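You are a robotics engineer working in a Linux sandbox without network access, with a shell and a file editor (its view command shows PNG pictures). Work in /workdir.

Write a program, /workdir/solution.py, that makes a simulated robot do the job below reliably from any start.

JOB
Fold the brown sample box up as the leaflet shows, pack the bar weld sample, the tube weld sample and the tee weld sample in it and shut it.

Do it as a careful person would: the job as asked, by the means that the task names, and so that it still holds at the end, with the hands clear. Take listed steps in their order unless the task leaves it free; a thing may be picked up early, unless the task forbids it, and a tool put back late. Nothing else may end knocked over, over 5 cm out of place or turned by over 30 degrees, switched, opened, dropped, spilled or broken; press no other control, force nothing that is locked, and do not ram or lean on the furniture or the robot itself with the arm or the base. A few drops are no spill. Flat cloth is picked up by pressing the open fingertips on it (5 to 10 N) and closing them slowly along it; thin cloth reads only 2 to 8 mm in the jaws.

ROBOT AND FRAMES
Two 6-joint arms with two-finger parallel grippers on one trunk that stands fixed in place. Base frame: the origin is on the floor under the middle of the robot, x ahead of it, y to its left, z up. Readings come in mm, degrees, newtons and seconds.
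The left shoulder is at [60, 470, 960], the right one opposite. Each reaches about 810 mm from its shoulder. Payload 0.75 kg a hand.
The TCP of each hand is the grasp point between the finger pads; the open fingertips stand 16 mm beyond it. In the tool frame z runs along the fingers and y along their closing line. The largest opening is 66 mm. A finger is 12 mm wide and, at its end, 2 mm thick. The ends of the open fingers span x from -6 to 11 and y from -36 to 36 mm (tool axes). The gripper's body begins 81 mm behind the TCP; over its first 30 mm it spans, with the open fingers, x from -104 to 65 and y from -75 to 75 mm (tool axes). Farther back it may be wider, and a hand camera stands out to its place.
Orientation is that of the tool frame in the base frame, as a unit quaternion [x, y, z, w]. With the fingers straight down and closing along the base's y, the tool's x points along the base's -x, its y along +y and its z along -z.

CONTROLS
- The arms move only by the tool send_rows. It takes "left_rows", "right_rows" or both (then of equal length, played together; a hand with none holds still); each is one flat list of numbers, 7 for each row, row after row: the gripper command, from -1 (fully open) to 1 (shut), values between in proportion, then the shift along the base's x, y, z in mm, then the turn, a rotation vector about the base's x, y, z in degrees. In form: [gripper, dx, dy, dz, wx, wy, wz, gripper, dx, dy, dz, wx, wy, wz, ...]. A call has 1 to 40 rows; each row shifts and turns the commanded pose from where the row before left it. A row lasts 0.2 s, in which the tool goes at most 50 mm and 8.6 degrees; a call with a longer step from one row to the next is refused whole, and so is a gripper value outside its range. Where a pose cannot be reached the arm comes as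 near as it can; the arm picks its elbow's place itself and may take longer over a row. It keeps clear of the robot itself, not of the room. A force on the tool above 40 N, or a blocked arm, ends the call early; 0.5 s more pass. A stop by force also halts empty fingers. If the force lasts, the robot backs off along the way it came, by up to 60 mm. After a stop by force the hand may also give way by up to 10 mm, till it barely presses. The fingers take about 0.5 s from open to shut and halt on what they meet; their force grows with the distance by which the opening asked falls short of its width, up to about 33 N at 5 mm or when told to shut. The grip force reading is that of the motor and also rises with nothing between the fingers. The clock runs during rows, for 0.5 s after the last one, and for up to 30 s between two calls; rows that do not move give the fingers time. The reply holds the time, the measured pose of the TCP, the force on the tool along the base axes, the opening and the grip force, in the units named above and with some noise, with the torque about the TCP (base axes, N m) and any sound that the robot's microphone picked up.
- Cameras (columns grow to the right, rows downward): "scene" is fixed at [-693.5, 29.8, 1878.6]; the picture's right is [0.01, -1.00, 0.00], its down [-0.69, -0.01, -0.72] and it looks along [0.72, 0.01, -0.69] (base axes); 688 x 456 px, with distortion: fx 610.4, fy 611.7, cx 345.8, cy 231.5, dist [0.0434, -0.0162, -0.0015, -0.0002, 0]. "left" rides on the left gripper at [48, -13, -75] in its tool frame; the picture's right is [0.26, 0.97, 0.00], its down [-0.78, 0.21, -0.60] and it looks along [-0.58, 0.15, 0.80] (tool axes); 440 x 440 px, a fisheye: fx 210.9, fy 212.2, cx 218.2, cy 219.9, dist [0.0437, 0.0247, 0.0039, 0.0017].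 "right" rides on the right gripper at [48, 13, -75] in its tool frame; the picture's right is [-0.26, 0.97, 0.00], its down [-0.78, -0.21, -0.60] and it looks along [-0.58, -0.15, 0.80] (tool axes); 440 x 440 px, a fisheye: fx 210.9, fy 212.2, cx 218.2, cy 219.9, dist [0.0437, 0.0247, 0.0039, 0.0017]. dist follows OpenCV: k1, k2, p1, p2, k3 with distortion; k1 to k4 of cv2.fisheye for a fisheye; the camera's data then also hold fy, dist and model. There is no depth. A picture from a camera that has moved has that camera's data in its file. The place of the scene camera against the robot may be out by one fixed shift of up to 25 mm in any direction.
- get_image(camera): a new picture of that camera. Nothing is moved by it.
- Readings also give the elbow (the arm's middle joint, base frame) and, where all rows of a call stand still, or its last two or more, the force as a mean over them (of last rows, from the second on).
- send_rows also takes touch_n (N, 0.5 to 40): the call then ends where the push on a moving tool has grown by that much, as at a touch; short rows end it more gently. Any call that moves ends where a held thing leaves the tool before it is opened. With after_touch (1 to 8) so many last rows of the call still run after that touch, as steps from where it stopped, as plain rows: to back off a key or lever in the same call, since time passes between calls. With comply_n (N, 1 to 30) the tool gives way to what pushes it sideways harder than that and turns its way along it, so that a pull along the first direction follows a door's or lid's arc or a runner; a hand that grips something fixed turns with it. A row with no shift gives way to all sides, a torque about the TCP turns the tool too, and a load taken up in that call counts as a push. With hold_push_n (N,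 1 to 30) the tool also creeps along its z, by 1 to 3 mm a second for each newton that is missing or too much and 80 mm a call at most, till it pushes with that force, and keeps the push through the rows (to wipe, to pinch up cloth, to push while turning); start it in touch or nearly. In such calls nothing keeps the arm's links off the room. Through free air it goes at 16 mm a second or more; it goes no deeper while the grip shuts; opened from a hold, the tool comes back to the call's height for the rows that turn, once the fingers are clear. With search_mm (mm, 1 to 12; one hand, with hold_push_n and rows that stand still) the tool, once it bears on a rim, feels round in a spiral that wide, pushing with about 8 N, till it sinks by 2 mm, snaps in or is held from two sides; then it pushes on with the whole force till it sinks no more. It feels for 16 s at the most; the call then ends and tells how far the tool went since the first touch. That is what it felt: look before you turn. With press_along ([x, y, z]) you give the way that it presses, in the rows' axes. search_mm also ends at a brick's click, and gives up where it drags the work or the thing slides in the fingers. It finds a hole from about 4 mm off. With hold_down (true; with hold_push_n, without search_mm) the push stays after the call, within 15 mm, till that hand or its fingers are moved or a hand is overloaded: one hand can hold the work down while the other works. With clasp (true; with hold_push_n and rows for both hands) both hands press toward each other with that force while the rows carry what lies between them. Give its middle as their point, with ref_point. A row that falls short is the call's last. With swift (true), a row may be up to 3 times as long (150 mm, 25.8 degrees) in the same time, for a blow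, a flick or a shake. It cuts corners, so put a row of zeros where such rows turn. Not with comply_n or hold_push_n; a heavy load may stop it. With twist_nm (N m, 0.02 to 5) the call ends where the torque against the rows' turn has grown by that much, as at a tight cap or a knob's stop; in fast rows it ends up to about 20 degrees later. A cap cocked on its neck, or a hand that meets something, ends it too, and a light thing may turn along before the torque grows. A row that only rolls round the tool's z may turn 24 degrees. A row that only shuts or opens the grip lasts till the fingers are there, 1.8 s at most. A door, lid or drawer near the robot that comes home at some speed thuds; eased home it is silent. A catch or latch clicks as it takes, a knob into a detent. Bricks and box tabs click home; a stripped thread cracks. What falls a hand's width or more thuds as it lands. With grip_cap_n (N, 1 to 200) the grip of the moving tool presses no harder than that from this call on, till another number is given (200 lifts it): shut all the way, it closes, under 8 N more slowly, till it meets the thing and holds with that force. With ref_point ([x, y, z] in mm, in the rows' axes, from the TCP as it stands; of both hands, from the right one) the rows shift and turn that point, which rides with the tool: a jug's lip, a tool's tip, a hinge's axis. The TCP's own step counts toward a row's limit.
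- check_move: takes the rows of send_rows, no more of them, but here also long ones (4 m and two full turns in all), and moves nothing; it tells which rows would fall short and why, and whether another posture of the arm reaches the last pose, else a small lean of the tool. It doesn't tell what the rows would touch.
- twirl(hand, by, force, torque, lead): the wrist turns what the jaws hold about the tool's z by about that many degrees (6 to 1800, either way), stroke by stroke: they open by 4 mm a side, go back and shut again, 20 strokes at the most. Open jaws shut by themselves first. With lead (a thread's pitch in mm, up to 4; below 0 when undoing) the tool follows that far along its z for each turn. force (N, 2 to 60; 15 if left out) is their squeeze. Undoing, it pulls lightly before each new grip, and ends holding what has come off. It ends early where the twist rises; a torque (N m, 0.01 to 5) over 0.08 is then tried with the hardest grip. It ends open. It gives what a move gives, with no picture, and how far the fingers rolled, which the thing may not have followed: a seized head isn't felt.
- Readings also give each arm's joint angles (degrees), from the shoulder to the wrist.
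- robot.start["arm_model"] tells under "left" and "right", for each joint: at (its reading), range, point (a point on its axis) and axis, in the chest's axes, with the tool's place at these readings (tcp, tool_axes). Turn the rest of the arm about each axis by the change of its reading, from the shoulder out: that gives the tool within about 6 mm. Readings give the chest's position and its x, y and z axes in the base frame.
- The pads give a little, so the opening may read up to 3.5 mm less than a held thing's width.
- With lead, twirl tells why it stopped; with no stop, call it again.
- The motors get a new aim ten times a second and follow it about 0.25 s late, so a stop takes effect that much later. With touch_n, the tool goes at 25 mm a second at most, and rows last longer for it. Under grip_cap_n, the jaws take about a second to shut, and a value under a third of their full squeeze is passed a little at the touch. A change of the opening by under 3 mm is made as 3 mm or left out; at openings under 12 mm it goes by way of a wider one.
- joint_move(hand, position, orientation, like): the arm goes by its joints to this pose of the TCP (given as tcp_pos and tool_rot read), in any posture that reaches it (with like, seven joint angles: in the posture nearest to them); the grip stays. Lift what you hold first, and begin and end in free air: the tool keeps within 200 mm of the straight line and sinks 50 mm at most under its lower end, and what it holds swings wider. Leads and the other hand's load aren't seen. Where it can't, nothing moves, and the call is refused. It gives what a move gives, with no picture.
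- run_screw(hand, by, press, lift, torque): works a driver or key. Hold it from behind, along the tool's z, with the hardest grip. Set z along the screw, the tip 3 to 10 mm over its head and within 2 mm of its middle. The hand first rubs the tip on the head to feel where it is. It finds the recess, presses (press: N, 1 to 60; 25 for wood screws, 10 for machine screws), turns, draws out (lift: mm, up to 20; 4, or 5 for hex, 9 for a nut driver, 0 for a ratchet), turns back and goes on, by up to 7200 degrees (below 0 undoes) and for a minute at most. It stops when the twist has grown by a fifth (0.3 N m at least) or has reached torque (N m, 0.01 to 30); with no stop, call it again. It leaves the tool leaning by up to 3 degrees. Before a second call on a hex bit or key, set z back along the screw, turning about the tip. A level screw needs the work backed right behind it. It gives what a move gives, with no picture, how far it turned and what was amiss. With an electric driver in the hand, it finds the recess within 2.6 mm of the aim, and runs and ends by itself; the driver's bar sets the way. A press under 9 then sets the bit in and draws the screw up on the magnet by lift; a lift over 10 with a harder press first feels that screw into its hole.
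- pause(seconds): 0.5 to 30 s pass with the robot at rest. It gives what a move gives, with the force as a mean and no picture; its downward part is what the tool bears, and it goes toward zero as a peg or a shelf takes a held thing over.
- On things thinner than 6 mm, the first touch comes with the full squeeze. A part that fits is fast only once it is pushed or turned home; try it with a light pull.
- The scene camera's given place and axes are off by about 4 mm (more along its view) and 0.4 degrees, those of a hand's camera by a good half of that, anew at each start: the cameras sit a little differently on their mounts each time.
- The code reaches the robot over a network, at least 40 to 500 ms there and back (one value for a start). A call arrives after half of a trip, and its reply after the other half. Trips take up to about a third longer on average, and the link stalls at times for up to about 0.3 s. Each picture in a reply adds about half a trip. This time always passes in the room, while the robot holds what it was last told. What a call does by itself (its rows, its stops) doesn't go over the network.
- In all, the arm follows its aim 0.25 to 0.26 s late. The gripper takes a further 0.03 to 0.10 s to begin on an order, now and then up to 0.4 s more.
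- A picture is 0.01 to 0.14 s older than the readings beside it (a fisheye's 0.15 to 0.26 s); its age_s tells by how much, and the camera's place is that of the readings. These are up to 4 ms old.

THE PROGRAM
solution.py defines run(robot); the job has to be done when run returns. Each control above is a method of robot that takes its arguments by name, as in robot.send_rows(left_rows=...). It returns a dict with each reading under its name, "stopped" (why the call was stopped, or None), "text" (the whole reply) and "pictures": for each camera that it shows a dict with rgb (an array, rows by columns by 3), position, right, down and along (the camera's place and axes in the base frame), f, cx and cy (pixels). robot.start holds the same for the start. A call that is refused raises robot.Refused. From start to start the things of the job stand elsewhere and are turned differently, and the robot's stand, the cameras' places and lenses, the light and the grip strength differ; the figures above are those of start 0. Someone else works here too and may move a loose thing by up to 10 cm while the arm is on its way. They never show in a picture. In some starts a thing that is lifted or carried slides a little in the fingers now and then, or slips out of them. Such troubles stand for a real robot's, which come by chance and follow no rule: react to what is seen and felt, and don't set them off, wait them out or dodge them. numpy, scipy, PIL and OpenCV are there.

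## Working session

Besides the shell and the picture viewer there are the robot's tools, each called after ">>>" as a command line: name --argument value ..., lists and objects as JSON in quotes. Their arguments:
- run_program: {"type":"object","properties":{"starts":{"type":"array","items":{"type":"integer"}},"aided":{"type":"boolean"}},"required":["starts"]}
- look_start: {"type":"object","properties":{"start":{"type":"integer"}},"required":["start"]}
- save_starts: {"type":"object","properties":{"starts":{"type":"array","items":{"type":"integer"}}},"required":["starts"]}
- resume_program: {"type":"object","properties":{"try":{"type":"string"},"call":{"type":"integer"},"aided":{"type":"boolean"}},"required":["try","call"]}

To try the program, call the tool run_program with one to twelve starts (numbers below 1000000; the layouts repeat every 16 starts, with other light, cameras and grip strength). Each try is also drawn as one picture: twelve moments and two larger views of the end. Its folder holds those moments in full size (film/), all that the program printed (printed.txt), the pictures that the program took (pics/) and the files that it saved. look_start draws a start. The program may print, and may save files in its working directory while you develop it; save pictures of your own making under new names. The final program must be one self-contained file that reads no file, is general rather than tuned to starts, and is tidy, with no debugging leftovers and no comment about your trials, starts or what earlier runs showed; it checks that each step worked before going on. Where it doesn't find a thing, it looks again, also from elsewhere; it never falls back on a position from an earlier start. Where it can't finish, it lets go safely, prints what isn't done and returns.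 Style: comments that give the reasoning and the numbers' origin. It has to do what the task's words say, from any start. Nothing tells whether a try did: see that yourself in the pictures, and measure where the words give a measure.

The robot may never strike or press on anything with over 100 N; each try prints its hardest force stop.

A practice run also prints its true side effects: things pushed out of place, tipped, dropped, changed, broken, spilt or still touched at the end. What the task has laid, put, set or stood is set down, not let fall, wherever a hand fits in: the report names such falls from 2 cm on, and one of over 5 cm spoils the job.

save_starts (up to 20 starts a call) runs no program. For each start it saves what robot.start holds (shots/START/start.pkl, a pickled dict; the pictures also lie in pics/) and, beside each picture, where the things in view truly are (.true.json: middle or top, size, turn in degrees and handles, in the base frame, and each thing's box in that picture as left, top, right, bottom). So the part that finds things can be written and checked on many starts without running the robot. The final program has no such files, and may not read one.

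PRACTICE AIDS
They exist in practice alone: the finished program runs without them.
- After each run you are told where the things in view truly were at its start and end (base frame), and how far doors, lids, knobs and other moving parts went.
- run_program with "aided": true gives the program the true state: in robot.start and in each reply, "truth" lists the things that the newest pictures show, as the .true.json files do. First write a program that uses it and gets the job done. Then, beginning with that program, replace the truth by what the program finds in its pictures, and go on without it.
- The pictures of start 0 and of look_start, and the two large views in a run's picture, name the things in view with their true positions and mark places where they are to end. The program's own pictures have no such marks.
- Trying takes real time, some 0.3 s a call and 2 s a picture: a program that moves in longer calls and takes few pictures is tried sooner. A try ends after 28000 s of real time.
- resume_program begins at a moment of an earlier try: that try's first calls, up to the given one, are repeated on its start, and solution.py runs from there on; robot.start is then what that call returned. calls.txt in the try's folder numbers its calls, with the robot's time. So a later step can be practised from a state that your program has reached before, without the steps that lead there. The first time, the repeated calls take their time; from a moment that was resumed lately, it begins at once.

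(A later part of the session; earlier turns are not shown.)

```bash
cd /workdir; cat src/7_steps.py
```

```text
# ------------------------------------------------------------- hands on card

FLOOR_X, FLOOR_Y = PANEL["floor"].outline[0]


def across(u, z, lean=0, gap=0, finger=0, push=(0, 0), opening=None):
    """A pose with the jaws across a crease: u inward from it, z up, the body leaning inward.

    (u, z) is the inner fingertip's place for finger 1, the outer one's for -1
    and else their middle, with the tips gap apart; opening is what the jaws
    are told, where that differs.
    """
    tool = tool_axes(vec(0, -sin(lean), -cos(lean)), vec(0, -cos(lean), sin(lean)))
    return Pose(vec(0, u, z) + tool[:, 1] * finger * gap / 2, tool,
                gap if opening is None else opening, vec(0, *push))


def backed(pose, distance):
    return lifted(pose, -pose.tool[:, 2] * distance)


def crease_frame(name, along=0):
    """Origin and heading of the frame of across() for a crease that lies on the bench."""
    panel = PANEL[name]
    heading = atan2(panel.outward[0], -panel.outward[1])
    return panel.hinge * (1, 1, 0) + turn(Z, heading) @ X * along, heading


def on_panel(radius, angle, outside=0, hinge=(0, CARD / 2)):
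    """(u, z) of a point on a panel folded up by an angle, or some mm outside it."""
    return hinge + radius * vec(-cos(angle), sin(angle)) - outside * vec(sin(angle), cos(angle))


class Hand:
    """An arm at work in the frame of a way."""

    def __init__(self, job, way):
        self.job, self.way, self.arm = job, way, job.arms[way.side]

    def world(self, pose, place=None):
        x, y, yaw = self.job.tracker.place() if place is None else place
        return moved(self.way.in_box(pose), vec(x, y, self.job.tracker.height() + self.arm.rise), turn(Z, yaw))

    def play(self, *poses, **options):
        self.arm.play(*map(self.world, poses), **options)

    def come(self, hover, pose, check=True):
        """Go to a pose by way of another, from which the box is looked at once more."""
        self.job.travel(self.arm, self.world(hover), rest=2 * check)
        if check:
            self.job.confirm(self.arm)
        self.play(pose, pace=18)
        self.arm.trim()

    def feel_height(self):
        """The hand is pressed down on the flat card, so what it is off its aim is an error in height."""
        self.arm.rise = np.clip(self.arm.rise + self.arm.error()[2], -4, 4)

    def follow(self):
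        """The hand has taken the box along to where it now is; move the frame there too."""
        self.job.tracker.mean[ORIGIN][:2] += self.arm.error()[:2]

    def grip(self, pose, what):
        self.play(pose._replace(gap=0), least=3)
        self.check_grip(what)

    def check_grip(self, what):
        # Card reads about 2 mm between the pads, empty jaws 0.
        if not 0.8 < self.arm.opening() < 7:
            raise Setback(f"the jaws did not get the {what}")

    def let_go(self, gap, distance):
        pose = self.arm.aimed()._replace(gap=gap, push=NO_FORCE)
        self.arm.play(pose, least=3, cap=FULL_GRIP)
        self.arm.play(backed(pose, distance))

    def hold_down(self, pose, force):
        self.come(lifted(pose, 70 * Z), lifted(pose, 8 * Z))
        self.play(pose._replace(push=-force * Z), least=3)


def wall_grip(angle):
    return across(*on_panel(24, angle), max(angle, 60) - 90, 26)


def box_grips(angles):
    """Ways to move the box, and whether they can turn it: by a side wall once one stands."""
    walls = [name for name in ("left side", "right side") if angles[name] > 45]
    if walls:
        return [way for name in walls for along in (-45, 0, 45)
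                for way in ways([wall_grip(angles[name])], *crease_frame(name, along))], True
    return [way for y in (0, 205) for heading in (0, 90)
            for way in ways([across(0, CARD, gap=OPEN)], vec(0, y, 0), heading)], False


def carry(hand, path):
    pose = hand.way.keys[0]
    hand.come(backed(pose, 55), pose)
    hand.grip(pose, "side wall")
    hand.job.tracker.may_have_moved()
    hand.arm.play(*(hand.world(pose._replace(gap=0), place) for place in path), rest=1)
    hand.job.tracker.mean[PLACE] = path[-1]
    hand.let_go(20, 55)


def drag(hand, path):
    """Slide the flat blank under the open fingertips; pads hold on card better than the bench does."""
    pose, press = hand.way.keys[0], 12
    hand.come(lifted(pose, 80 * Z), lifted(pose, 4 * Z))
    hand.play(pose._replace(push=-press * Z), least=3)
    hand.job.tracker.may_have_moved()
    poses = [hand.world(pose, place) for place in path]
    tips = [hand.arm.aimed().tip] + [p.tip for p in poses]
    hand.arm.play(*(p._replace(push=press * (0.35 * unit(p.tip - before) - Z))
                    for p, before in zip(poses, tips)), rest=1)
    hand.job.tracker.mean[PLACE] = path[-1]
    hand.arm.play(lifted(poses[-1], 3 * Z), least=2)
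    hand.arm.play(lifted(poses[-1], 60 * Z))


def inspect(job, arm, pose):
    """The sample at a pose, seen afresh; from 170 mm back the camera takes it in past the fingertips."""
    job.make_room(arm.side)
    job.travel(arm, backed(pose._replace(gap=OPEN), 170), rest=2)
    job.bench.spot_samples(job.picture(arm))
    return job.bench.sample_near(pose.tip[:2], 20)


def slide_sample(job, sample, swept):
    """Draw a sample along under the fingertips, to within easy reach and out of a cloud's way."""
    bench, height = job.bench, job.tracker.height()
    shifts = np.array([turn(Z, bearing) @ X * length for bearing in range(0, 360, 15) for length in (70, 110, 150, 190)])
    paths = np.r_[sample.centre, height + SAMPLE_HEIGHT / 2] + np.linspace(0, 1, 8)[:, None] * shifts[:, None]
    spots, size, cloud = paths[..., None, :], sample.length / 2, job.tracker.shape().cloud()
    with bench.without([sample]):
        room = np.min([bench.room(spots, size), cloud_room(spots, size, cloud), bench.support(paths) - size], 0)
        ends = paths[:, -1]
        reach = np.min([norm((ends - SHOULDER[side])[:, :2]) for side in SIDES], 0)
        # Within 580 mm of a shoulder the hand can take a sample whichever way it lies.
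        merit = (cloud_room(spots[:, -1], size, swept).clip(max=70) + 2 * room[:, -1].clip(max=35)
                 - (reach - 580).clip(0) - norm(shifts) / 8
                 + 10 * (room.min(1) - room[:, 0].clip(max=10)).clip(max=0))
        path = paths[merit.argmax()]
        trials = list(itertools.product(range(0, 360, 20), range(-50, 51, 10)))
        tools = np.array([turn(Z, yaw) @ turn(Y, pitch) @ tool_axes(-Z, Y) for yaw, pitch in trials])
        balls = hand_balls(path[:, None] + SAMPLE_HEIGHT / 2 * Z, tools, 0)
        clear = np.minimum(bench.room(balls, HAND_RADII), cloud_room(balls, HAND_RADII, cloud)).min(0) + 10
    margins = {side: np.minimum(joint_margin(inverse(side, path[:, None], tools)).min(0), clear) for side in SIDES}
    side = max(SIDES, key=lambda side: margins[side].max())
    if margins[side].max() < -10:
        raise OutOfReach()
    # Among the easy ways, the one with the camera on the upper side sees the sample best.
    arm, tool = job.arms[side], tools[(margins[side].clip(max=30) + 5 * tools[:, 2, 0]).argmax()]
    sample = inspect(job, arm, Pose(path[0], tool))
    start = Pose(np.r_[sample.centre, height + SAMPLE_HEIGHT + 12], tool, 0)
    job.travel(arm, lifted(start, 40 * Z))
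    arm.play(start)
    arm.trim()
    # Aimed at the tee's flange, the springy arm presses harder on the taller samples.
    start = start._replace(tip=np.r_[sample.centre, height + 6], push=-4 * Z)
    end = start._replace(tip=np.r_[path[-1, :2], height + 6], push=3 * unit(path[-1] - path[0]) - 4 * Z)
    arm.play(start, pace=8, rest=1)
    arm.play(end, pace=12, rest=1)
    arm.play(lifted(end, 60 * Z), pace=12)
    bench.set_samples([other._replace(centre=end.tip[:2]) if other is sample else other for other in bench.samples])
    job.travel(arm, backed(end._replace(gap=OPEN), 200), rest=2)
    bench.spot_samples(job.picture(arm))


# ---------------------------------------------------------------- the steps

def spring_back(peak):
    """The angle that a crease keeps after some seconds at a peak angle, as measured."""
    return 0.66 * peak - 8.4


class Step:
    """A part of the job.  The job calls act() and looks, until done() or out of patience."""

    patience = 6

    def __init__(self, job, title, *creases):
        self.job, self.title, self.creases, self.tries = job, title, creases, 0

    def angle(self, name):
        return self.job.tracker.angles()[name]

    def close(self):
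        """Called once the step has been seen to be done."""


class Raise(Step):
    """Lift a panel that lies on the bench, with one hand.

    The inner fingertip pins the card just inside the crease, the outer one
    closes on the panel's edge, and the hand rolls about the inner tip.
    """

    patience = 10
    # On a flat panel the pinning tip slides if the squeeze is much over half the press.
    # Pushing inward, by less than the bench's friction holds, takes load off it.
    SQUEEZE, INWARD = 10, 0.33

    def __init__(self, job, name, span, goal, spots):
        super().__init__(job, f"fold up the {name}", name)
        self.name, self.span, self.goal = name, span, goal
        # The outer tip is to be on the bench and the inner one, with most of the load, on the card.
        self.level = -atan2(0.8 * CARD, span + 12)
        keys = [self.pin(4, lean, span + 4, up=up) for lean, up in ((-3, 90), (-3, 0), (25, 0), (48, 0))]
        self.pinching = alone(way for along in spots for way in ways(keys, *crease_frame(name, along)))

    def pin(self, u, lean, gap, opening=None, press=0, up=0):
        return across(u, CARD + up + 2 * max(0, sin(lean)), lean, gap, 1, (self.INWARD * press, -press), opening)

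    def approach(self, hand, pose):
        hand.come(lifted(pose, 90 * Z), pose)

    def pinch(self, top):
        hand, = self.job.arrange(self.pinching)
        arm, start = hand.arm, self.angle(self.name)
        flat, span = start < 6, self.span * cos(start) + CARD * sin(start)
        wide, least_gap = min(OPEN, span + 12), span - 14

        def both_down(u, push=(0, 0), opening=None, up=0):
            return across(u, CARD / 2 + up, self.level, wide, 0, push, opening)

        self.approach(hand, both_down(-span / 2, up=5))
        self.job.tracker.expect(nudged=[name for name in HINGES if self.name in lineage(name) and WIDTH[name] > 10])
        hand.play(both_down(-span / 2, (0, -12)), least=3)
        hand.feel_height()
        # The outer tip tends to stay put on the bench, so closing draws the hand outward.
        middle = -span / 2 - 2.5
        hand.play(both_down(-span / 2, (0, -18)), both_down(middle, (18 * self.INWARD, -18), span - 8),
                  least=3, cap=self.SQUEEZE if flat else 14)
        hand.follow()
        pivot, closed, lean = middle + (arm.opening() + PAD_GIVE) / 2, arm.opening(), self.level

        def roll(last, press):
            gap, first = arm.opening() + PAD_GIVE, -arm.push[2]
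            hand.play(*(self.pin(pivot, lean + (last - lean) * t, gap, least_gap, first + (press - first) * t)
                        for t in steps((last - lean) / 5.5)))
            return last

        if flat and closed < span - 5:
            self.level += 0.9  # the inner tip was not down on the card
        else:
            lean = roll(20, 18)
            if flat and arm.opening() < span - 9:
                self.level += -0.8 if closed > span + 3 else 0.6  # a tip has slipped: the outer one, or the inner
            else:
                lean = roll(top, 12)
                self.job.tracker.expect({self.name: spring_back(min(90, start + top + 4))})
                self.job.link.wait(4)
        # A leaning tip that is pressed into the crease sticks there; unloaded and set upright it comes free.
        hand.play(self.pin(pivot, lean, arm.opening() + PAD_GIVE, least_gap, 2), least=2)
        hand.play(self.pin(pivot, lean, min(OPEN, arm.opening() + 12), up=1), least=3, cap=FULL_GRIP)
        upright = self.pin(pivot, min(lean, 6), OPEN)
        hand.play(upright._replace(push=-4 * Z), backed(upright, 8), backed(upright, 80))


class Fold(Raise):
    """Fold a panel until it stays about upright: raise it, take it by its faces and overbend it."""

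    DEPTH = 14     # of the grip; the rest of the panel must clear the jaws when bent over
    STEEPEST = 42  # lean at which the hand's body still clears the far wall
    HALF = 98      # a peak that leaves a side steep enough to turn the box by

    def __init__(self, job, name, goal=80, peak=148, width=None, spots=(0, -25, 25)):
        super().__init__(job, name, WIDTH[name], goal, spots)
        self.width, self.peak, self.bends = width or WIDTH[name], peak, 0
        self.graspable = 17  # from this angle on the outer finger fits under the edge
        self.bending, self.half_bending = (self.ways_to_bend(top, spots) for top in (peak, self.HALF))

    def ways_to_bend(self, peak, spots):
        keys = [backed(self.entry(20), 45), self.entry(20)]
        keys += [self.held(angle) for angle in np.linspace(85, min(peak, 90 + self.STEEPEST), 3)]
        return alone(way for along in spots for way in ways(keys, *crease_frame(self.name, along)))

    def entry(self, angle):
        first = max(angle, 60)
        u, z = on_panel(-self.DEPTH, first, (angle - first) / 20, on_panel(self.width, angle))
        return across(u, max(z, 7.5), first - 90, 26)

    def held(self, angle):
        # Past the steepest lean the panel turns on between the jaws and pries them apart.
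        askew = max(0, angle - 90 - self.STEEPEST)
        # Pressing down keeps the box from sliding away under the crease's spring.
        return across(*on_panel(self.width - self.DEPTH, angle, -self.DEPTH * sin(askew) / 2), angle - 90 - askew,
                      push=(0, -np.interp(angle, (70, 110, 150), (0, 9, 11))))

    def done(self):
        return self.angle(self.name) >= self.goal - (8 if self.bends >= 3 else 0)

    def needs(self):
        return [self.pinching, self.bending][int(self.angle(self.name) >= self.graspable):]

    def act(self):
        if self.angle(self.name) < self.graspable:
            self.pinch(48)
            return
        try:
            self.overbend(self.peak + 5 * bool(self.bends), self.bending)
        except OutOfReach:
            if box_grips(self.job.tracker.angles())[1]:
                raise
            self.overbend(self.HALF, self.half_bending)

    def overbend(self, peak, need):
        hand, = self.job.arrange(need)
        start, last = self.angle(self.name), min(peak, 90 + self.STEEPEST)
        entry, first = self.entry(start), max(start, 60)
        hand.come(backed(entry, 45), entry)
        self.job.tracker.expect({self.name: start})
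        self.graspable = min(start + 10, 55)  # should this grip miss, raise the panel further first
        hand.play(entry._replace(gap=0), least=3)
        hand.play(self.held(first), least=1 + (first - start) / 10)
        hand.check_grip(self.name)
        self.bends += peak >= self.peak
< truncated lines 320-457 >
...ob.tracker.expect(self.LATCHED, self.SPRUNG, {name: self.angle(name) for name in self.SPRUNG},
                                nudged=("left side", "right side"))
        pusher.play(self.under(start, 9), pace=10)
        pusher.play(*(self.under(angle, 4, (3, 0)) for angle in start + (90 - start) * steps(10)), rest=2)
        pusher.play(self.pushing(-3, 28, 29, (3, -2)), least=6)
        pusher.play(self.pushing(-3, 28, 29, (2, -14)), least=3, rest=2)

        pincher.play(lifted(hold, 70 * Z), self.OVER)
        pincher.arm.trim()
        pincher.play(across(13, 22, 0, 31), across(8, 16.5, 3, 21, push=(0, -6)), pace=4, least=5)
        pincher.play(self.PINCH, least=4)
        pusher.play(self.pushing(-3, 26, 29, (3, -14)), least=3, rest=4)
        if not 7 < pincher.arm.opening() < 17:
            raise Setback("the walls did not come together")

        clear = self.pushing(-6, 30, 44)
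        pusher.play(clear, least=3)
        pusher.play(backed(clear, 30), backed(self.top(68), 45))
        pusher.play(self.top(66), pace=15)
        pusher.arm.trim(1.5)
        clicks = self.job.link.clicks
        self.press_home(pusher, pincher, clicks)
        pusher.play(self.top(62), backed(self.top(75), 50))
        pincher.let_go(34, 65)
        if self.job.link.clicks >= clicks + 2:  # one for each tab
            self.job.tracker.assume(self.LATCHED, 2)

    def press_home(self, pusher, pincher, clicks):
        pusher.play(self.top(56), least=2)
        # A light pinch that is pushed down slides on the front wall and drags the inner one along.
        for squeeze, drag_down in ((8, 10), (12, 16), (15, 21)):
            pinch = self.PINCH._replace(push=-drag_down * Z)
            pincher.play(pinch, least=3, cap=squeeze)
            for force in (15, 25, 30, 33):
                if force > -pusher.arm.push[2] and pusher.arm.force() < 33:  # the robot stops at 40 N
                    pusher.play(self.top(53, force), least=3, firm=True, rest=1)
            self.job.link.wait(6)
            pincher.play(pinch._replace(gap=16), least=3, rest=2, cap=FULL_GRIP)
            if self.job.link.clicks > clicks:
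                break


class BendBack(Step):
    """Crease the back wall by tipping the finished tray over it, the lid lying on the bench."""

    PEAK = 92

    def __init__(self, job):
        super().__init__(job, "fold up the back wall", "back wall")
        swept = Shape(dict.fromkeys(HINGES, 0) | {"back wall": 20}).cloud()[FACE_POINTS[:, 1] > FLOOR_Y]
        self.need = alone(way for x in (-FLOOR_X, FLOOR_X) for way in ways(
            [backed(self.pose(0, 24), 60)] + [self.pose(angle) for angle in (0, 45, self.PEAK)],
            vec(x, FLOOR_Y, 0), cloud=swept))

    @staticmethod
    def pose(angle, gap=0, press=0):
        # The hand starts leaning back by half the swing, and so ends leaning forward by as much.
        swing = turn(-X, angle)
        return Pose(CARD / 2 * Z + swing @ vec(0, -56.5, 18.5), swing @ turn(X, 42) @ tool_axes(-Z, X),
                    gap, -press * Z)

    def done(self):
        return self.angle("back wall") > 25

    def needs(self):
        return [self.need]

    def act(self):
        hand, = self.job.arrange(self.need)
        entry = self.pose(0, 24)
        hand.come(backed(entry, 60), entry)
        hand.grip(entry, "side wall")
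        self.job.tracker.expect({"back wall": 38}, {"back wall": 10}, nudged=["lid"])
        hand.play(*(self.pose(self.PEAK * t, press=3) for t in steps(18)))
        self.job.link.wait(5)
        hand.play(*(self.pose(self.PEAK * (1 - t)) for t in steps(16)))
        hand.let_go(18, 60)


class Shut(Step):
    """Push the lid over from behind while the other hand holds the box down by its front wall.

    The outer finger does the pushing; near the end the inner one draws the flap
    in, so that it passes behind the front wall.  The wings follow their slope.
    """

    patience = 4
    SHUT = {"back wall": 87, "lid": 92, "flap": 87}

    def __init__(self, job):
        super().__init__(job, "shut the lid", "back wall", "lid", "flap")
        self.start, self.seen_shut = 38, False
        keys = [backed(self.pose(38, outside=12), 70)] + [self.pose(angle) for angle in (38, 75, 100, 135, 156)]
        keys.append(self.pose(180, lean=-10))
        self.need = [option for sign in (1, -1) for option in together(
            ways(keys, *crease_frame("back wall", -35 * sign)),
            ways([backed(self.holding(72), 45), self.holding(51)], *crease_frame("front wall", -50 * sign)))]

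    @staticmethod
    def holding(z, force=0):
        # The fingers lie on the wall's top, which is 10 mm wide, and leave the flap's way behind it free.
        return across(5, z, -68, push=(0, -force))

    def pose(self, angle, gap=OPEN, lean=None, radius=125, outside=CARD / 2, press=0):
        """The push on the lid when it is at an angle to the bench; the back wall rises first.

        From 125 mm along the lid the open jaws just span to the flap's edge.
        """
        if lean is None:
            lean = np.interp(angle, (38, 75, 100, 135), (-35, -15, 0, 25))
        hinge = on_panel(WIDTH["back wall"], min(90, self.start + max(0, angle - self.lid_angle())))
        # A finger that leans over the lid meets its far edge before its tip does.
        outside += max(0, (WIDTH["lid"] - radius) * sin(90 + lean - angle))
        return across(*on_panel(radius, angle, outside, hinge), lean, gap, -1, (0, -press))

    def lid_angle(self):
        return self.start + max(0, self.angle("lid"))

    def done(self):
        return self.seen_shut

    def needs(self):
        return [self.need]

    def act(self):
        job = self.job
        hand, holder = job.arrange(self.need)
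        self.start = self.angle("back wall")
        if self.lid_angle() < 165:
            if self.angle("lid") > 30:  # it would bend before the back wall is up
                raise GiveUp("the lid has sprung open, and its wings would now jam on the ears")
            self.swing_and_tuck(hand, holder)
        else:
            hand.come(backed(self.pose(165, lean=0), 70), self.pose(165, lean=0), check=False)
        press = self.pose(180, lean=-10, press=12)
        hand.play(press, pace=3, rest=3)
        job.link.wait(4)
        hand.play(lifted(press, 10 * Z), lifted(press, 80 * Z), least=3)
        job.link.wait(8)  # a lid that is not held by its flap springs open meanwhile
        # The open lid comes first, so that the hand keeps clear of it on its way to look.
        job.tracker.expect(*({"back wall": wall, "lid": lid, "flap": flap}
                             for wall, lid, flap in ((50, 54, 70), (40, 50, 20), (88, 70, 20))), self.SHUT)
        self.seen_shut = self.looks_shut(afresh=False) and self.looks_shut(afresh=True)

    def swing_and_tuck(self, hand, holder):
        first = self.lid_angle()
        entry = self.pose(first, outside=12)
        holder.come(backed(self.holding(72), 45), self.holding(62), check=False)
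        holder.play(self.holding(51, 15), least=4, firm=True)
        hand.come(backed(entry, 70), entry, check=False)
        self.job.tracker.expect({"back wall": self.start, "lid": first - self.start})
        hand.play(*(self.pose(first + (152 - first) * t) for t in steps((152 - first) / 4.5)))
        # The flap's edge meets the wall at 165 degrees; these openings keep it 15 mm behind.
        hand.play(self.pose(156, 40, radius=118), self.pose(162, 36, radius=115), self.pose(168, 36, radius=115),
                  pace=4, least=4, rest=1)
        hand.play(self.pose(169, 46, 12, radius=118), self.pose(172, 60, 0), pace=4, least=4)
        holder.play(self.holding(57), backed(self.holding(72), 70))
        self.job.park(holder.arm)

    def looks_shut(self, afresh):
        view, tracker = self.job.look(afresh), self.job.tracker
        shut = Shape(tracker.angles() | self.SHUT, tracker.mean[ORIGIN], tracker.mean[YAW])
        # A flap left outside would add a tenth to the box's picture.
        return view.stray_card(shut) < 0.04 and self.angle("back wall") + self.angle("lid") > 170


class Pack(Step):
    """Set the samples down side by side in the tray, their long sides along its sides."""

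    COUNT = 3
    SLOTS = (0, -48, 48)  # leave a finger's room beside the widest sample, 36 mm
    TIP_HEIGHT = 7        # above the tee's flange, and well down the flat bar's side
    SPREAD = 54
    LIFT, LOAD = 95, 45   # a carried sample, which reaches 45 mm from the fingertips, clears the walls
    patience = 14

    def __init__(self, job):
        super().__init__(job, "pack the three weld samples")
        self.packed = []  # where they lie along the tray's x

    def done(self):
        return len(self.packed) >= self.COUNT

    def grasps(self, sample):
        """(cost, side, pitch, pose) of the grasps in reach, best first.

        The hand leans to reach farther: along the sample (pitch), a little across
        it, or askew; the closing jaws turn the sample into line.
        """
        job = self.job
        trials = np.array(list(itertools.product(
            (0, 180), (0, -12, 12, -24, 24, -36, 36), (0, -10, 10), (0, -15, 15, -30, 30, -42, 42))))
        half, skew, roll, pitch = trials.T
        tools = turn(Z, sample.heading + half + skew) @ turn(X, roll) @ turn(Y, pitch) @ tool_axes(-Z, Y)
        heights = np.maximum(self.TIP_HEIGHT, 2 + abs(tools[:, 2, :2]) @ (6, self.SPREAD / 2))
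        tips = np.c_[np.tile(sample.centre, (len(tools), 1)), job.tracker.height() + heights]
        balls = hand_balls(tips, tools, self.SPREAD)
        with job.bench.without([sample]):
            room = job.bench.room(balls, HAND_RADII)
        crowded = -np.minimum(room, 5) - cloud_room(balls, HAND_RADII, job.tracker.shape().cloud()).clip(0, 10)
        found = []
        for side in SIDES:
            margin = joint_margin(inverse(side, tips, tools))
            cost = abs(trials) @ (0, 0.35, 0.5, 0.1) - np.minimum(margin, 20) + crowded
            found += [(cost[k], side, pitch[k], Pose(tips[k], tools[k], self.SPREAD))
                      for k in np.flatnonzero((margin > job.caution) & (room > -15))]
        return sorted(found, key=lambda grasp: grasp[0])

    def options(self, side, pitch, grasp):
        """Ways to set down a sample taken at a pitch; up to 15 degrees of that it can right itself."""
        angles, found = self.job.tracker.angles() | Latch.LATCHED, []
        cloud = Shape(angles | {"back wall": max(angles["back wall"], 30)}).cloud()
        berth = Berth(side, [grasp, lifted(grasp, self.LIFT * Z)], cloud)
        free = sorted(self.SLOTS, key=lambda x: -min([abs(x - other) for other in self.packed] + [40]))
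        for x, heading, less in itertools.product(free[:self.COUNT - len(self.packed)], (90, -90), (0, 15)):
            lean = np.sign(pitch) * max(0, abs(pitch) - less)
            pose = Pose(vec(0, 0, CARD + self.TIP_HEIGHT), turn(Y, lean) @ tool_axes(-Z, Y), 34)
            way = Way(side, 1, [pose, lifted(pose, self.LIFT * Z)], x * X, heading)
            if abs(lean) <= 30 and cloud_room(way.balls, way.radii, cloud) > -8:
                found.append((way, berth))
        return found

    def choices(self, sample):
        """For each hand and pitch that will do, the best grasp and the options to set down."""
        best = {}
        for grasp in self.grasps(sample):
            best.setdefault(grasp[1:3], grasp)
        least = min((grasp[0] for grasp in best.values()), default=0)
        return [(grasp, self.options(*grasp[1:])) for grasp in best.values() if grasp[0] < least + 20]

    def need(self, sample):
        return [option for _, options in self.choices(sample) for option in options]

    def needs(self):
        return [need for need in map(self.need, self.job.bench.samples) if need]

    def plan(self, sample):
        """The grasp and the way to set down that do best together, where the box now lies."""
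        pairs = [(grasp[0] - min(margin, 20), grasp, option[0]) for grasp, options in self.choices(sample) if options
                 for margin, option in zip(self.job.margins(options), options) if margin >= self.job.caution - 3]
        if not pairs:
            raise Setback("no hand can bring the sample to the tray")
        _, (_, side, _, pose), way = min(pairs, key=lambda pair: pair[0])
        return self.job.arms[side], pose, way

    def act(self):
        job = self.job
        if not job.bench.samples:
            job.search(1)
            self.count_in_tray()
            return
        sample = max(job.bench.samples, key=lambda s: max(job.margins(self.need(s)), default=-999))
        try:
            job.arrange(self.need(sample), park=False)
        except OutOfReach:
            slide_sample(job, job.bench.sample_near(sample.centre, 130), job.tracker.shape().cloud())
            return
        arm, pose, way = self.plan(job.bench.sample_near(sample.centre, 130))
        picker, pose, way = self.plan(inspect(job, arm, pose))
        if picker is arm:
            self.fetch(arm, pose, Hand(job, way))

    def fetch(self, arm, pose, hand):
        job = self.job
        job.travel(arm, backed(pose, 50))
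        arm.play(backed(pose, 25))
        arm.trim(1.5)
        held = pose._replace(tip=np.r_[pose.tip[:2], job.tracker.height() + self.TIP_HEIGHT], gap=0)
        arm.play(pose, pace=12)
        arm.play(held, least=4)
        job.bench.set_samples([s for s in job.bench.samples if norm(s.centre - pose.tip[:2]) > 20])
        self.check_load(arm)
        setting, above = (key._replace(gap=0) for key in hand.way.keys)
        try:
            arm.play(lifted(held, self.LIFT * Z))
            self.check_load(arm)
            job.travel(arm, hand.world(above), rest=2, load=self.LOAD)
            self.check_load(arm)
            job.confirm(arm)
            hand.play(lifted(setting, 14 * Z), pace=15)
            arm.trim(1.5)
        except Setback:
            if arm.opening() > 1.5:
                job.travel(arm, lifted(held, self.LIFT * Z), load=self.LOAD)
                self.set_down(arm, held)
            raise
        self.check_load(arm)
        self.set_down(arm, hand.world(setting))
        self.packed.append(hand.way.origin[0])
        job.tracker.may_have_moved()

    @staticmethod
    def check_load(arm):
        if arm.opening() < 1.5:  # the thinnest part, the tee's web, reads over 3
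            raise Setback("the sample is not in the jaws")

    @staticmethod
    def set_down(arm, pose):
        arm.play(pose._replace(push=-2 * Z), pace=5, rest=1)
        free = pose._replace(gap=max(arm.opening() + 11, 16))
        arm.play(free, least=3)
        arm.play(lifted(free, 75 * Z))

    def count_in_tray(self):
        """Note samples that have come to lie in the tray otherwise than by being set there."""
        for x in self.job.samples_in_tray():
            if all(abs(x - other) > 18 for other in self.packed):
                self.packed.append(x)
```

```bash
cd /workdir; sed -n 318,460p src/7_steps.py; cat src/5_bench.py
```

```text
        hand.check_grip(self.name)
        self.bends += peak >= self.peak
        hand.play(*(self.held(first + (last - first) * t) for t in steps(10)))
        if peak > last:
            hand.play(*(self.held(last + (peak - last) * t) for t in steps(5)), cap=8)
        self.job.link.wait(5)
        hand.play(*(self.held(angle)._replace(push=NO_FORCE)
                    for angle in np.linspace(peak, spring_back(peak), 11)[1:]))
        hand.check_grip(self.name)
        self.job.tracker.assume({self.name: spring_back(peak) - 3}, 5)
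        # A side's ears meet the bench while it is bent over, and stay splayed by this much.
        self.job.tracker.assume({panel.name: -8 * (peak > 130) for panel in PANELS if panel.parent == self.name}, 1.5)
        hand.let_go(20, 45)


class RaiseFront(Raise):
    """Raise the front wall till a finger fits under it, pinching it by the inner wall's foot."""

    # The outer tip must not slip up the inner wall, which would only fold over.
    SQUEEZE, INWARD = 14, 0.15

    def __init__(self, job):
        super().__init__(job, "front wall", WIDTH["front wall"] + WIDTH["wall top"] + CARD / 2, 19, [0])

    def done(self):
        return self.angle(self.name) >= self.goal

    def needs(self):
        return [self.pinching]

    def approach(self, hand, pose):
        # The inner wall's top edge overhangs its foot, so the hand comes down farther out.
        super().approach(hand, lifted(pose, -14 * Y))
        hand.play(pose, least=3)
        hand.arm.trim()

    def act(self):
        self.pinch(48 - max(0, self.angle(self.name)) / 2)


class TurnEar(Step):
    """Turn an ear in by its top edge, while the other hand holds the box down."""

    PEAK = 148

    def __init__(self, job, side, end):
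        self.wall, self.name = f"{side} side", f"{side} {end} ear"
        self.sign = vec(1 if side == "right" else -1, 1 if end == "back" else -1, 1)
        self.corner = vec(FLOOR_X, abs(PANEL[self.name].hinge[1]), CARD / 2) * self.sign
        super().__init__(job, f"turn in the {self.name}", self.name)
        keys = [backed(self.pose(85, -10, 26), 50)] + [self.pose(85, angle) for angle in (-10, 40, 95, self.PEAK)]
        holds = [way for x, y, heading in ((-62, -162, 0), (62, -162, 0), (0, 245, 180))
                 for swing, lean in ((0, 0), (0, -42), (-55, -42), (55, -42))
                 for way in ways([across(0, CARD, lean)], vec(x, y, 0), heading + swing)]
        self.need = together(ways(keys), holds)

    def pose(self, wall, angle, gap=0):
        up, out = vec(self.sign[0] * cos(wall), 0, sin(wall)), Y * self.sign[1]
        swing = turn(up * self.sign.prod(), angle)
        return Pose(self.corner + 25 * up + swing @ out * 36, swing @ tool_axes(-up, np.cross(up, out)), gap)

    def done(self):
        return self.angle(self.name) >= 70

    def needs(self):
        return [self.need]

    def act(self):
        hand, holder = self.job.arrange(self.need)
        holder.hold_down(holder.way.keys[0], 18)
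        wall, start = self.angle(self.wall), self.angle(self.name)
        entry = self.pose(wall, start, 30)
        hand.come(backed(entry, 50), entry)
        self.job.tracker.expect({self.name: start})
        hand.grip(entry, self.name)
        hand.play(*(self.pose(wall, start + (self.PEAK - start) * t) for t in steps((self.PEAK - start) / 6)))
        self.job.link.wait(4)
        hand.play(*(self.pose(wall, angle) for angle in np.linspace(self.PEAK, 88, 11)[1:]))
        hand.check_grip(self.name)
        self.job.tracker.assume({self.name: spring_back(self.PEAK) - 4}, 3)
        hand.let_go(16, 50)
        holder.play(lifted(holder.way.keys[0], 70 * Z))


class Latch(Step):
    """Roll the inner wall over the ears and press its tabs into the slots.

    The pusher stands the front wall up with its lower finger and lays the
    inner wall over with the upper one.  The other hand, which has held the box
    till then, pinches both walls together.  The narrow wall top folds last and
    only under some 30 N from above; then the tabs drop in as the pinch eases.
    """

    LEAN = -65  # lays the lower finger's sloping back level
    LATCHED = {"front wall": 89, "wall top": 86, "inner wall": 94}
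    SPRUNG = {"front wall": 52, "wall top": 30, "inner wall": 87}
    HOLD = across(96, CARD, 24)
    OVER = across(13, 66, 0, 50)
    PINCH = across(6.5, 14.6, 6, push=(0, -4))

    def __init__(self, job):
        super().__init__(job, "roll the inner wall over and latch it", "front wall")
        pushing = [backed(self.before(25), 50), self.before(25), self.pushing(-3, 28, 29), self.top(53)]
        self.need = [option for sign in (1, -1) for option in together(
            ways(pushing, *crease_frame("front wall", -50 * sign)),
            ways([self.hold(sign), self.OVER, self.PINCH], *crease_frame("front wall", 62 * sign)))]

    def hold(self, sign):
        return lifted(self.HOLD, -42 * sign * X)

    def pushing(self, u, z, gap=OPEN, push=(0, 0)):
        return across(u, z, self.LEAN, gap, -1, push)

    def under(self, angle, outside, push=(0, 0)):
        """At the front wall's outer face; a low wall is taken farther out, lest the floor lift."""
        u, z = on_panel(np.interp(angle, (30, 90), (42, 27.5)), angle, outside)
        return self.pushing(u, max(z, 9), push=push)

    def before(self, angle):
        return lifted(self.under(angle, 9), -30 * Y)

    @staticmethod
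    def top(z, force=0):
        return across(22, z, -60, push=(force / 4, -force))

    def done(self):
        return self.angle("front wall") > 78 and self.angle("wall top") + self.angle("inner wall") > 160

    def close(self):
        self.job.tracker.lock(self.LATCHED | {f"{side} {part}": 89.5 for side in SIDES for part in ("side", "front ear")})

    def needs(self):
        return [self.need]

    def act(self):
        pusher, pincher = self.job.arrange(self.need)
        hold, start = self.hold(np.sign(pincher.way.origin[0])), self.angle("front wall")
        pincher.hold_down(hold, 20)
        pusher.come(backed(self.before(start), 50), self.before(start), check=False)
        self.job.tracker.expect(self.LATCHED, self.SPRUNG, {name: self.angle(name) for name in self.SPRUNG},
                                nudged=("left side", "right side"))
        pusher.play(self.under(start, 9), pace=10)
        pusher.play(*(self.under(angle, 4, (3, 0)) for angle in start + (90 - start) * steps(10)), rest=2)

# --------------------------------------------------------------- the bench

MAP_LOW, MAP_HIGH, MAP_CELL = vec(60, -720), vec(960, 900), 5
PLATFORM_EDGE, PLATFORM_TOP = 190, 833  # the robot's own, as check_move reports them
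TRUNK_EDGE, BASE_RADIUS = 100, 130      # keep the hands off the trunk and the arms' bases
STAND_HEIGHT = 270                      # of the leaflet on its stand
SAMPLE_HEIGHT = 22                      # the tallest sample lies 20 high

# A sample lying flat: its middle, the heading of its long axis, and its size.
Sample = namedtuple("Sample", "centre heading length width")


def bench_grid(cell, height, margin=0, low=MAP_LOW, high=MAP_HIGH):
    x, y = (np.arange(a - margin, b + margin, cell) for a, b in zip(low, high))
    return np.stack(np.broadcast_arrays(x[:, None], y, height), -1).astype(np.float32)


def signed_distance(mask):
    """Distance in mm from a set of map cells, negative inside it."""
    if mask.all() or not mask.any():
        return np.full(mask.shape, -999 if mask.all() else 999, np.float32)
    outside, inside = (cv2.distanceTransform(m.astype(np.uint8), cv2.DIST_L2, 5) for m in (~mask, mask))
    return (outside - inside) * MAP_CELL


def opened(mask, size):
    kernel = cv2.getStructuringElement(cv2.MORPH_ELLIPSE, (size, size))
    return cv2.morphologyEx(mask.astype(np.uint8), cv2.MORPH_OPEN, kernel) > 0


def convex_hull(mask):
    hull = np.zeros(mask.shape, np.uint8)
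    if mask.any():
        cv2.fillConvexPoly(hull, cv2.convexHull(cv2.findNonZero(mask.astype(np.uint8))), 1)
    return hull > 0


def prism_distance(beside, above):
    return np.hypot(np.maximum(beside, 0), np.maximum(above, 0)) + np.minimum(np.maximum(beside, above), 0)


def grey_blobs(view, grid, allowed):
    """The samples that stand on a patch of a level plane: what is neither card nor bench."""
    cell = grid[1, 0, 0] - grid[0, 0, 0]
    # Card and bench blend to grey in a thin line; the hands and their shadows are dark.
    plain = opened((view.kind == 0) & (view.grey > 0.35 * view.bench_grey), 3).astype(np.float32)
    # Only over its footprint does a sample block the sight both low down and higher up.
    layers = np.stack([grid + 2 * Z, grid + 14 * Z]).astype(np.float32)
    spots = view.project(layers)
    clear = view.shows(layers).all(0) & (view.eye[2] - grid[..., 2] > cos(58) * norm(view.eye - grid))
    solid = (pick_up(plain, spots[0]) > 0.5) & (pick_up(plain, spots[1]) > 0.5) & clear
    closed = cv2.morphologyEx((solid & allowed).astype(np.uint8), cv2.MORPH_CLOSE, np.ones((4, 4)))
    labels, count = ndimage.label(opened(closed, 5))
    cut_off, grey = set(labels[ndimage.maximum_filter(~clear, 5)]), pick_up(view.grey, spots[1])
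    blobs = []
    for label in set(range(1, count + 1)) - cut_off:
        mine = labels == label
        # A sliver of the floor beyond the bench's edge has more grey beside it.
        rim = ndimage.maximum_filter(mine, 7) & ~mine
        if np.percentile(grey[mine], 70) > 0.8 * view.bench_grey and (solid & ~allowed)[rim].mean() < 0.15:
            points = grid[mine][:, :2].astype(float)
            spread, axes = np.linalg.eigh(np.cov(points.T))
            width, length = np.sqrt(12 * spread)  # as of an evenly filled rectangle
            if 700 < mine.sum() * cell ** 2 < 7000 and length < 150 and width > 17:
                blobs.append(Sample(points.mean(0), atan2(axes[1, 1], axes[0, 1]), length, width))
    return blobs


class Bench:
    """Maps of the bench top: its extent, what stands on it, and the loose samples."""

    def __init__(self, tracker, views):
        self.tracker = tracker
        grid = bench_grid(MAP_CELL, tracker.height())
        blue, bright = np.zeros((2, *grid.shape[:2]))
        for view in map(tracker.corrected, views):
            spots, clear = view.project(grid), view.shows(grid)
            kind = pick_up(view.kind, spots)
            blue += clear & (kind < -0.5)
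            bright += clear & (kind > -0.5) & (pick_up(view.grey, spots) > view.bench_grey)
        crossings = tracker.shape().crossings(vec(0, 0, 1e6), grid.reshape(-1, 3))
        blank = np.isfinite(crossings.min(1)).reshape(blue.shape)
        free = opened(blue > 0, 3) | ndimage.maximum_filter(blank, 5) & (grid[..., 0] > PLATFORM_EDGE)
        # The bench is convex: it is the hull of the blue that hangs together with the blank.
        # Its blue legs, which show beyond its edge, are too thin to count.
        labels = ndimage.label(opened(free, 15))[0]
        top = convex_hull(labels == np.bincount(labels[blank & (labels > 0)], minlength=1).argmax())
        # A thing that stands there hides its footing from every view; samples are too small to count.
        labels, count = ndimage.label(opened(top & ~free & (bright > 0), 3))
        standing = np.zeros_like(top)
        for label in range(1, count + 1):
            if opened(labels == label, 15).any():
                standing |= convex_hull(opened(labels == label, 5))
        self.inside, self.standing = -signed_distance(top), signed_distance(standing)
        self.set_samples([])
        for view in views:
            self.spot_samples(view)

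    def cells(self, points):
        index = ((points[..., :2] - MAP_LOW) / MAP_CELL + 0.5).astype(np.int32)
        rows, columns = self.inside.shape
        return index[..., 0].clip(0, rows - 1), index[..., 1].clip(0, columns - 1)

    def support(self, points):
        """How far points are inside the bench's edge."""
        return self.inside[self.cells(points)]

    def set_samples(self, samples):
        self.samples = samples
        mask = np.zeros(self.inside.shape, np.uint8)
        for sample in samples:
            corners = cv2.boxPoints(((0, 0), (sample.length, sample.width), sample.heading))
            cells = (corners + sample.centre - MAP_LOW)[:, ::-1] / MAP_CELL
            cv2.fillConvexPoly(mask, np.round(cells).astype(np.int32), 1)
        self.loose = signed_distance(mask > 0)

    def spot_samples(self, view):
        """Replace what is known of the samples by what a view shows of its part of the bench."""
        height = self.tracker.height()
        middle = view.eye + view.tool[:, 2] * (height - view.eye[2]) / view.tool[2, 2]
        grid = bench_grid(2.5, height, 0, np.maximum(middle[:2] - 400, MAP_LOW), np.minimum(middle[:2] + 400, MAP_HIGH))
        allowed = (self.support(grid) > 5) & (self.standing[self.cells(grid)] > 10) & (grid[..., 0] > PLATFORM_EDGE)
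        seen = [blob for blob in grey_blobs(view, grid, allowed)
                if blob.length > 50 and self.standing[self.cells(blob.centre)] > 25 and not self.in_tray(blob.centre)]
        kept = []
        for sample in self.samples:
            point = np.r_[sample.centre, height + 5][None, None]
            gone = view.shows(point).all() and pick_up(view.kind, view.project(point)).max() < -0.5
            if not gone and all(norm(blob.centre - sample.centre) > 35 for blob in seen):
                kept.append(sample)
        self.set_samples(kept + seen)

    def sample_near(self, point, within):
        near = [sample for sample in self.samples if norm(sample.centre - point) < within]
        if not near:
            raise Setback("the sample is not where it was seen")
        return min(near, key=lambda sample: norm(sample.centre - point))

    @contextmanager
    def without(self, samples):
        """The bench as it would be without some samples."""
        everything = self.samples
        self.set_samples([sample for sample in everything if all(sample is not other for other in samples)])
        try:
            yield
        finally:
            self.set_samples(everything)

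    def in_tray(self, point):
        x, y, yaw = self.tracker.place()
        return (abs((point - (x, y)) @ turn(Z, yaw)[:2, :2]) < PANEL["floor"].outline[0] + 5).all()

    def room(self, centres, radii):
        """Least clearance of each set of balls, less margins for what the maps may be out by."""
        cells, up = self.cells(centres), centres[..., 2] - self.tracker.height()
        stand = prism_distance(self.standing[cells], up - STAND_HEIGHT) - 20
        samples = prism_distance(self.loose[cells], up - SAMPLE_HEIGHT) - 6
        # Card that lies flat passes under the platform, which is 35 mm above the bench.
        platform = prism_distance(centres[..., 0] - PLATFORM_EDGE, centres[..., 2] - PLATFORM_TOP) - 15
        bases = np.hypot(centres[..., 0] - SHOULDER["left"][0], abs(centres[..., 1]) - SHOULDER["left"][1])
        robot = np.minimum(platform, np.minimum(centres[..., 0] - TRUNK_EDGE, bases - BASE_RADIUS))
        robot = np.where(up + radii < 25, 999, robot)
        return (np.minimum(np.minimum(stand, samples), robot) - radii).min(-1)


# Balls that enclose a hand, from the fingertips: three to a finger (these move
# with the opening), the rail's ends, motor, camera, camera mount and wrist.
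HAND_BALLS = np.array([(0, 3, -10), (0, -3, -10), (0, 8, -41), (0, -8, -41), (0, 10, -71), (0, -10, -71),
                       (0, 48, -111), (0, -48, -111), (0, 0, -141), (38, 0, -106), (-74, 0, -136), (0, 0, -216)], float)
HAND_RADII = vec(9, 9, 18, 18, 27, 27, 27, 27, 45, 27, 36, 45)
FINGER_SIGN = vec(1, -1, 1, -1, 1, -1, 0, 0, 0, 0, 0, 0)


def hand_balls(tip, tool, gap):
    balls = HAND_BALLS + np.outer(FINGER_SIGN, Y) * gap / 2
    return tip[..., None, :] + balls @ np.swapaxes(tool, -1, -2)


def cloud_room(centres, radii, cloud):
    """Least clearance of each set of balls from a cloud of points."""
    return (norm(centres[..., None, :] - cloud).min(-1) - radii).min(-1)
```

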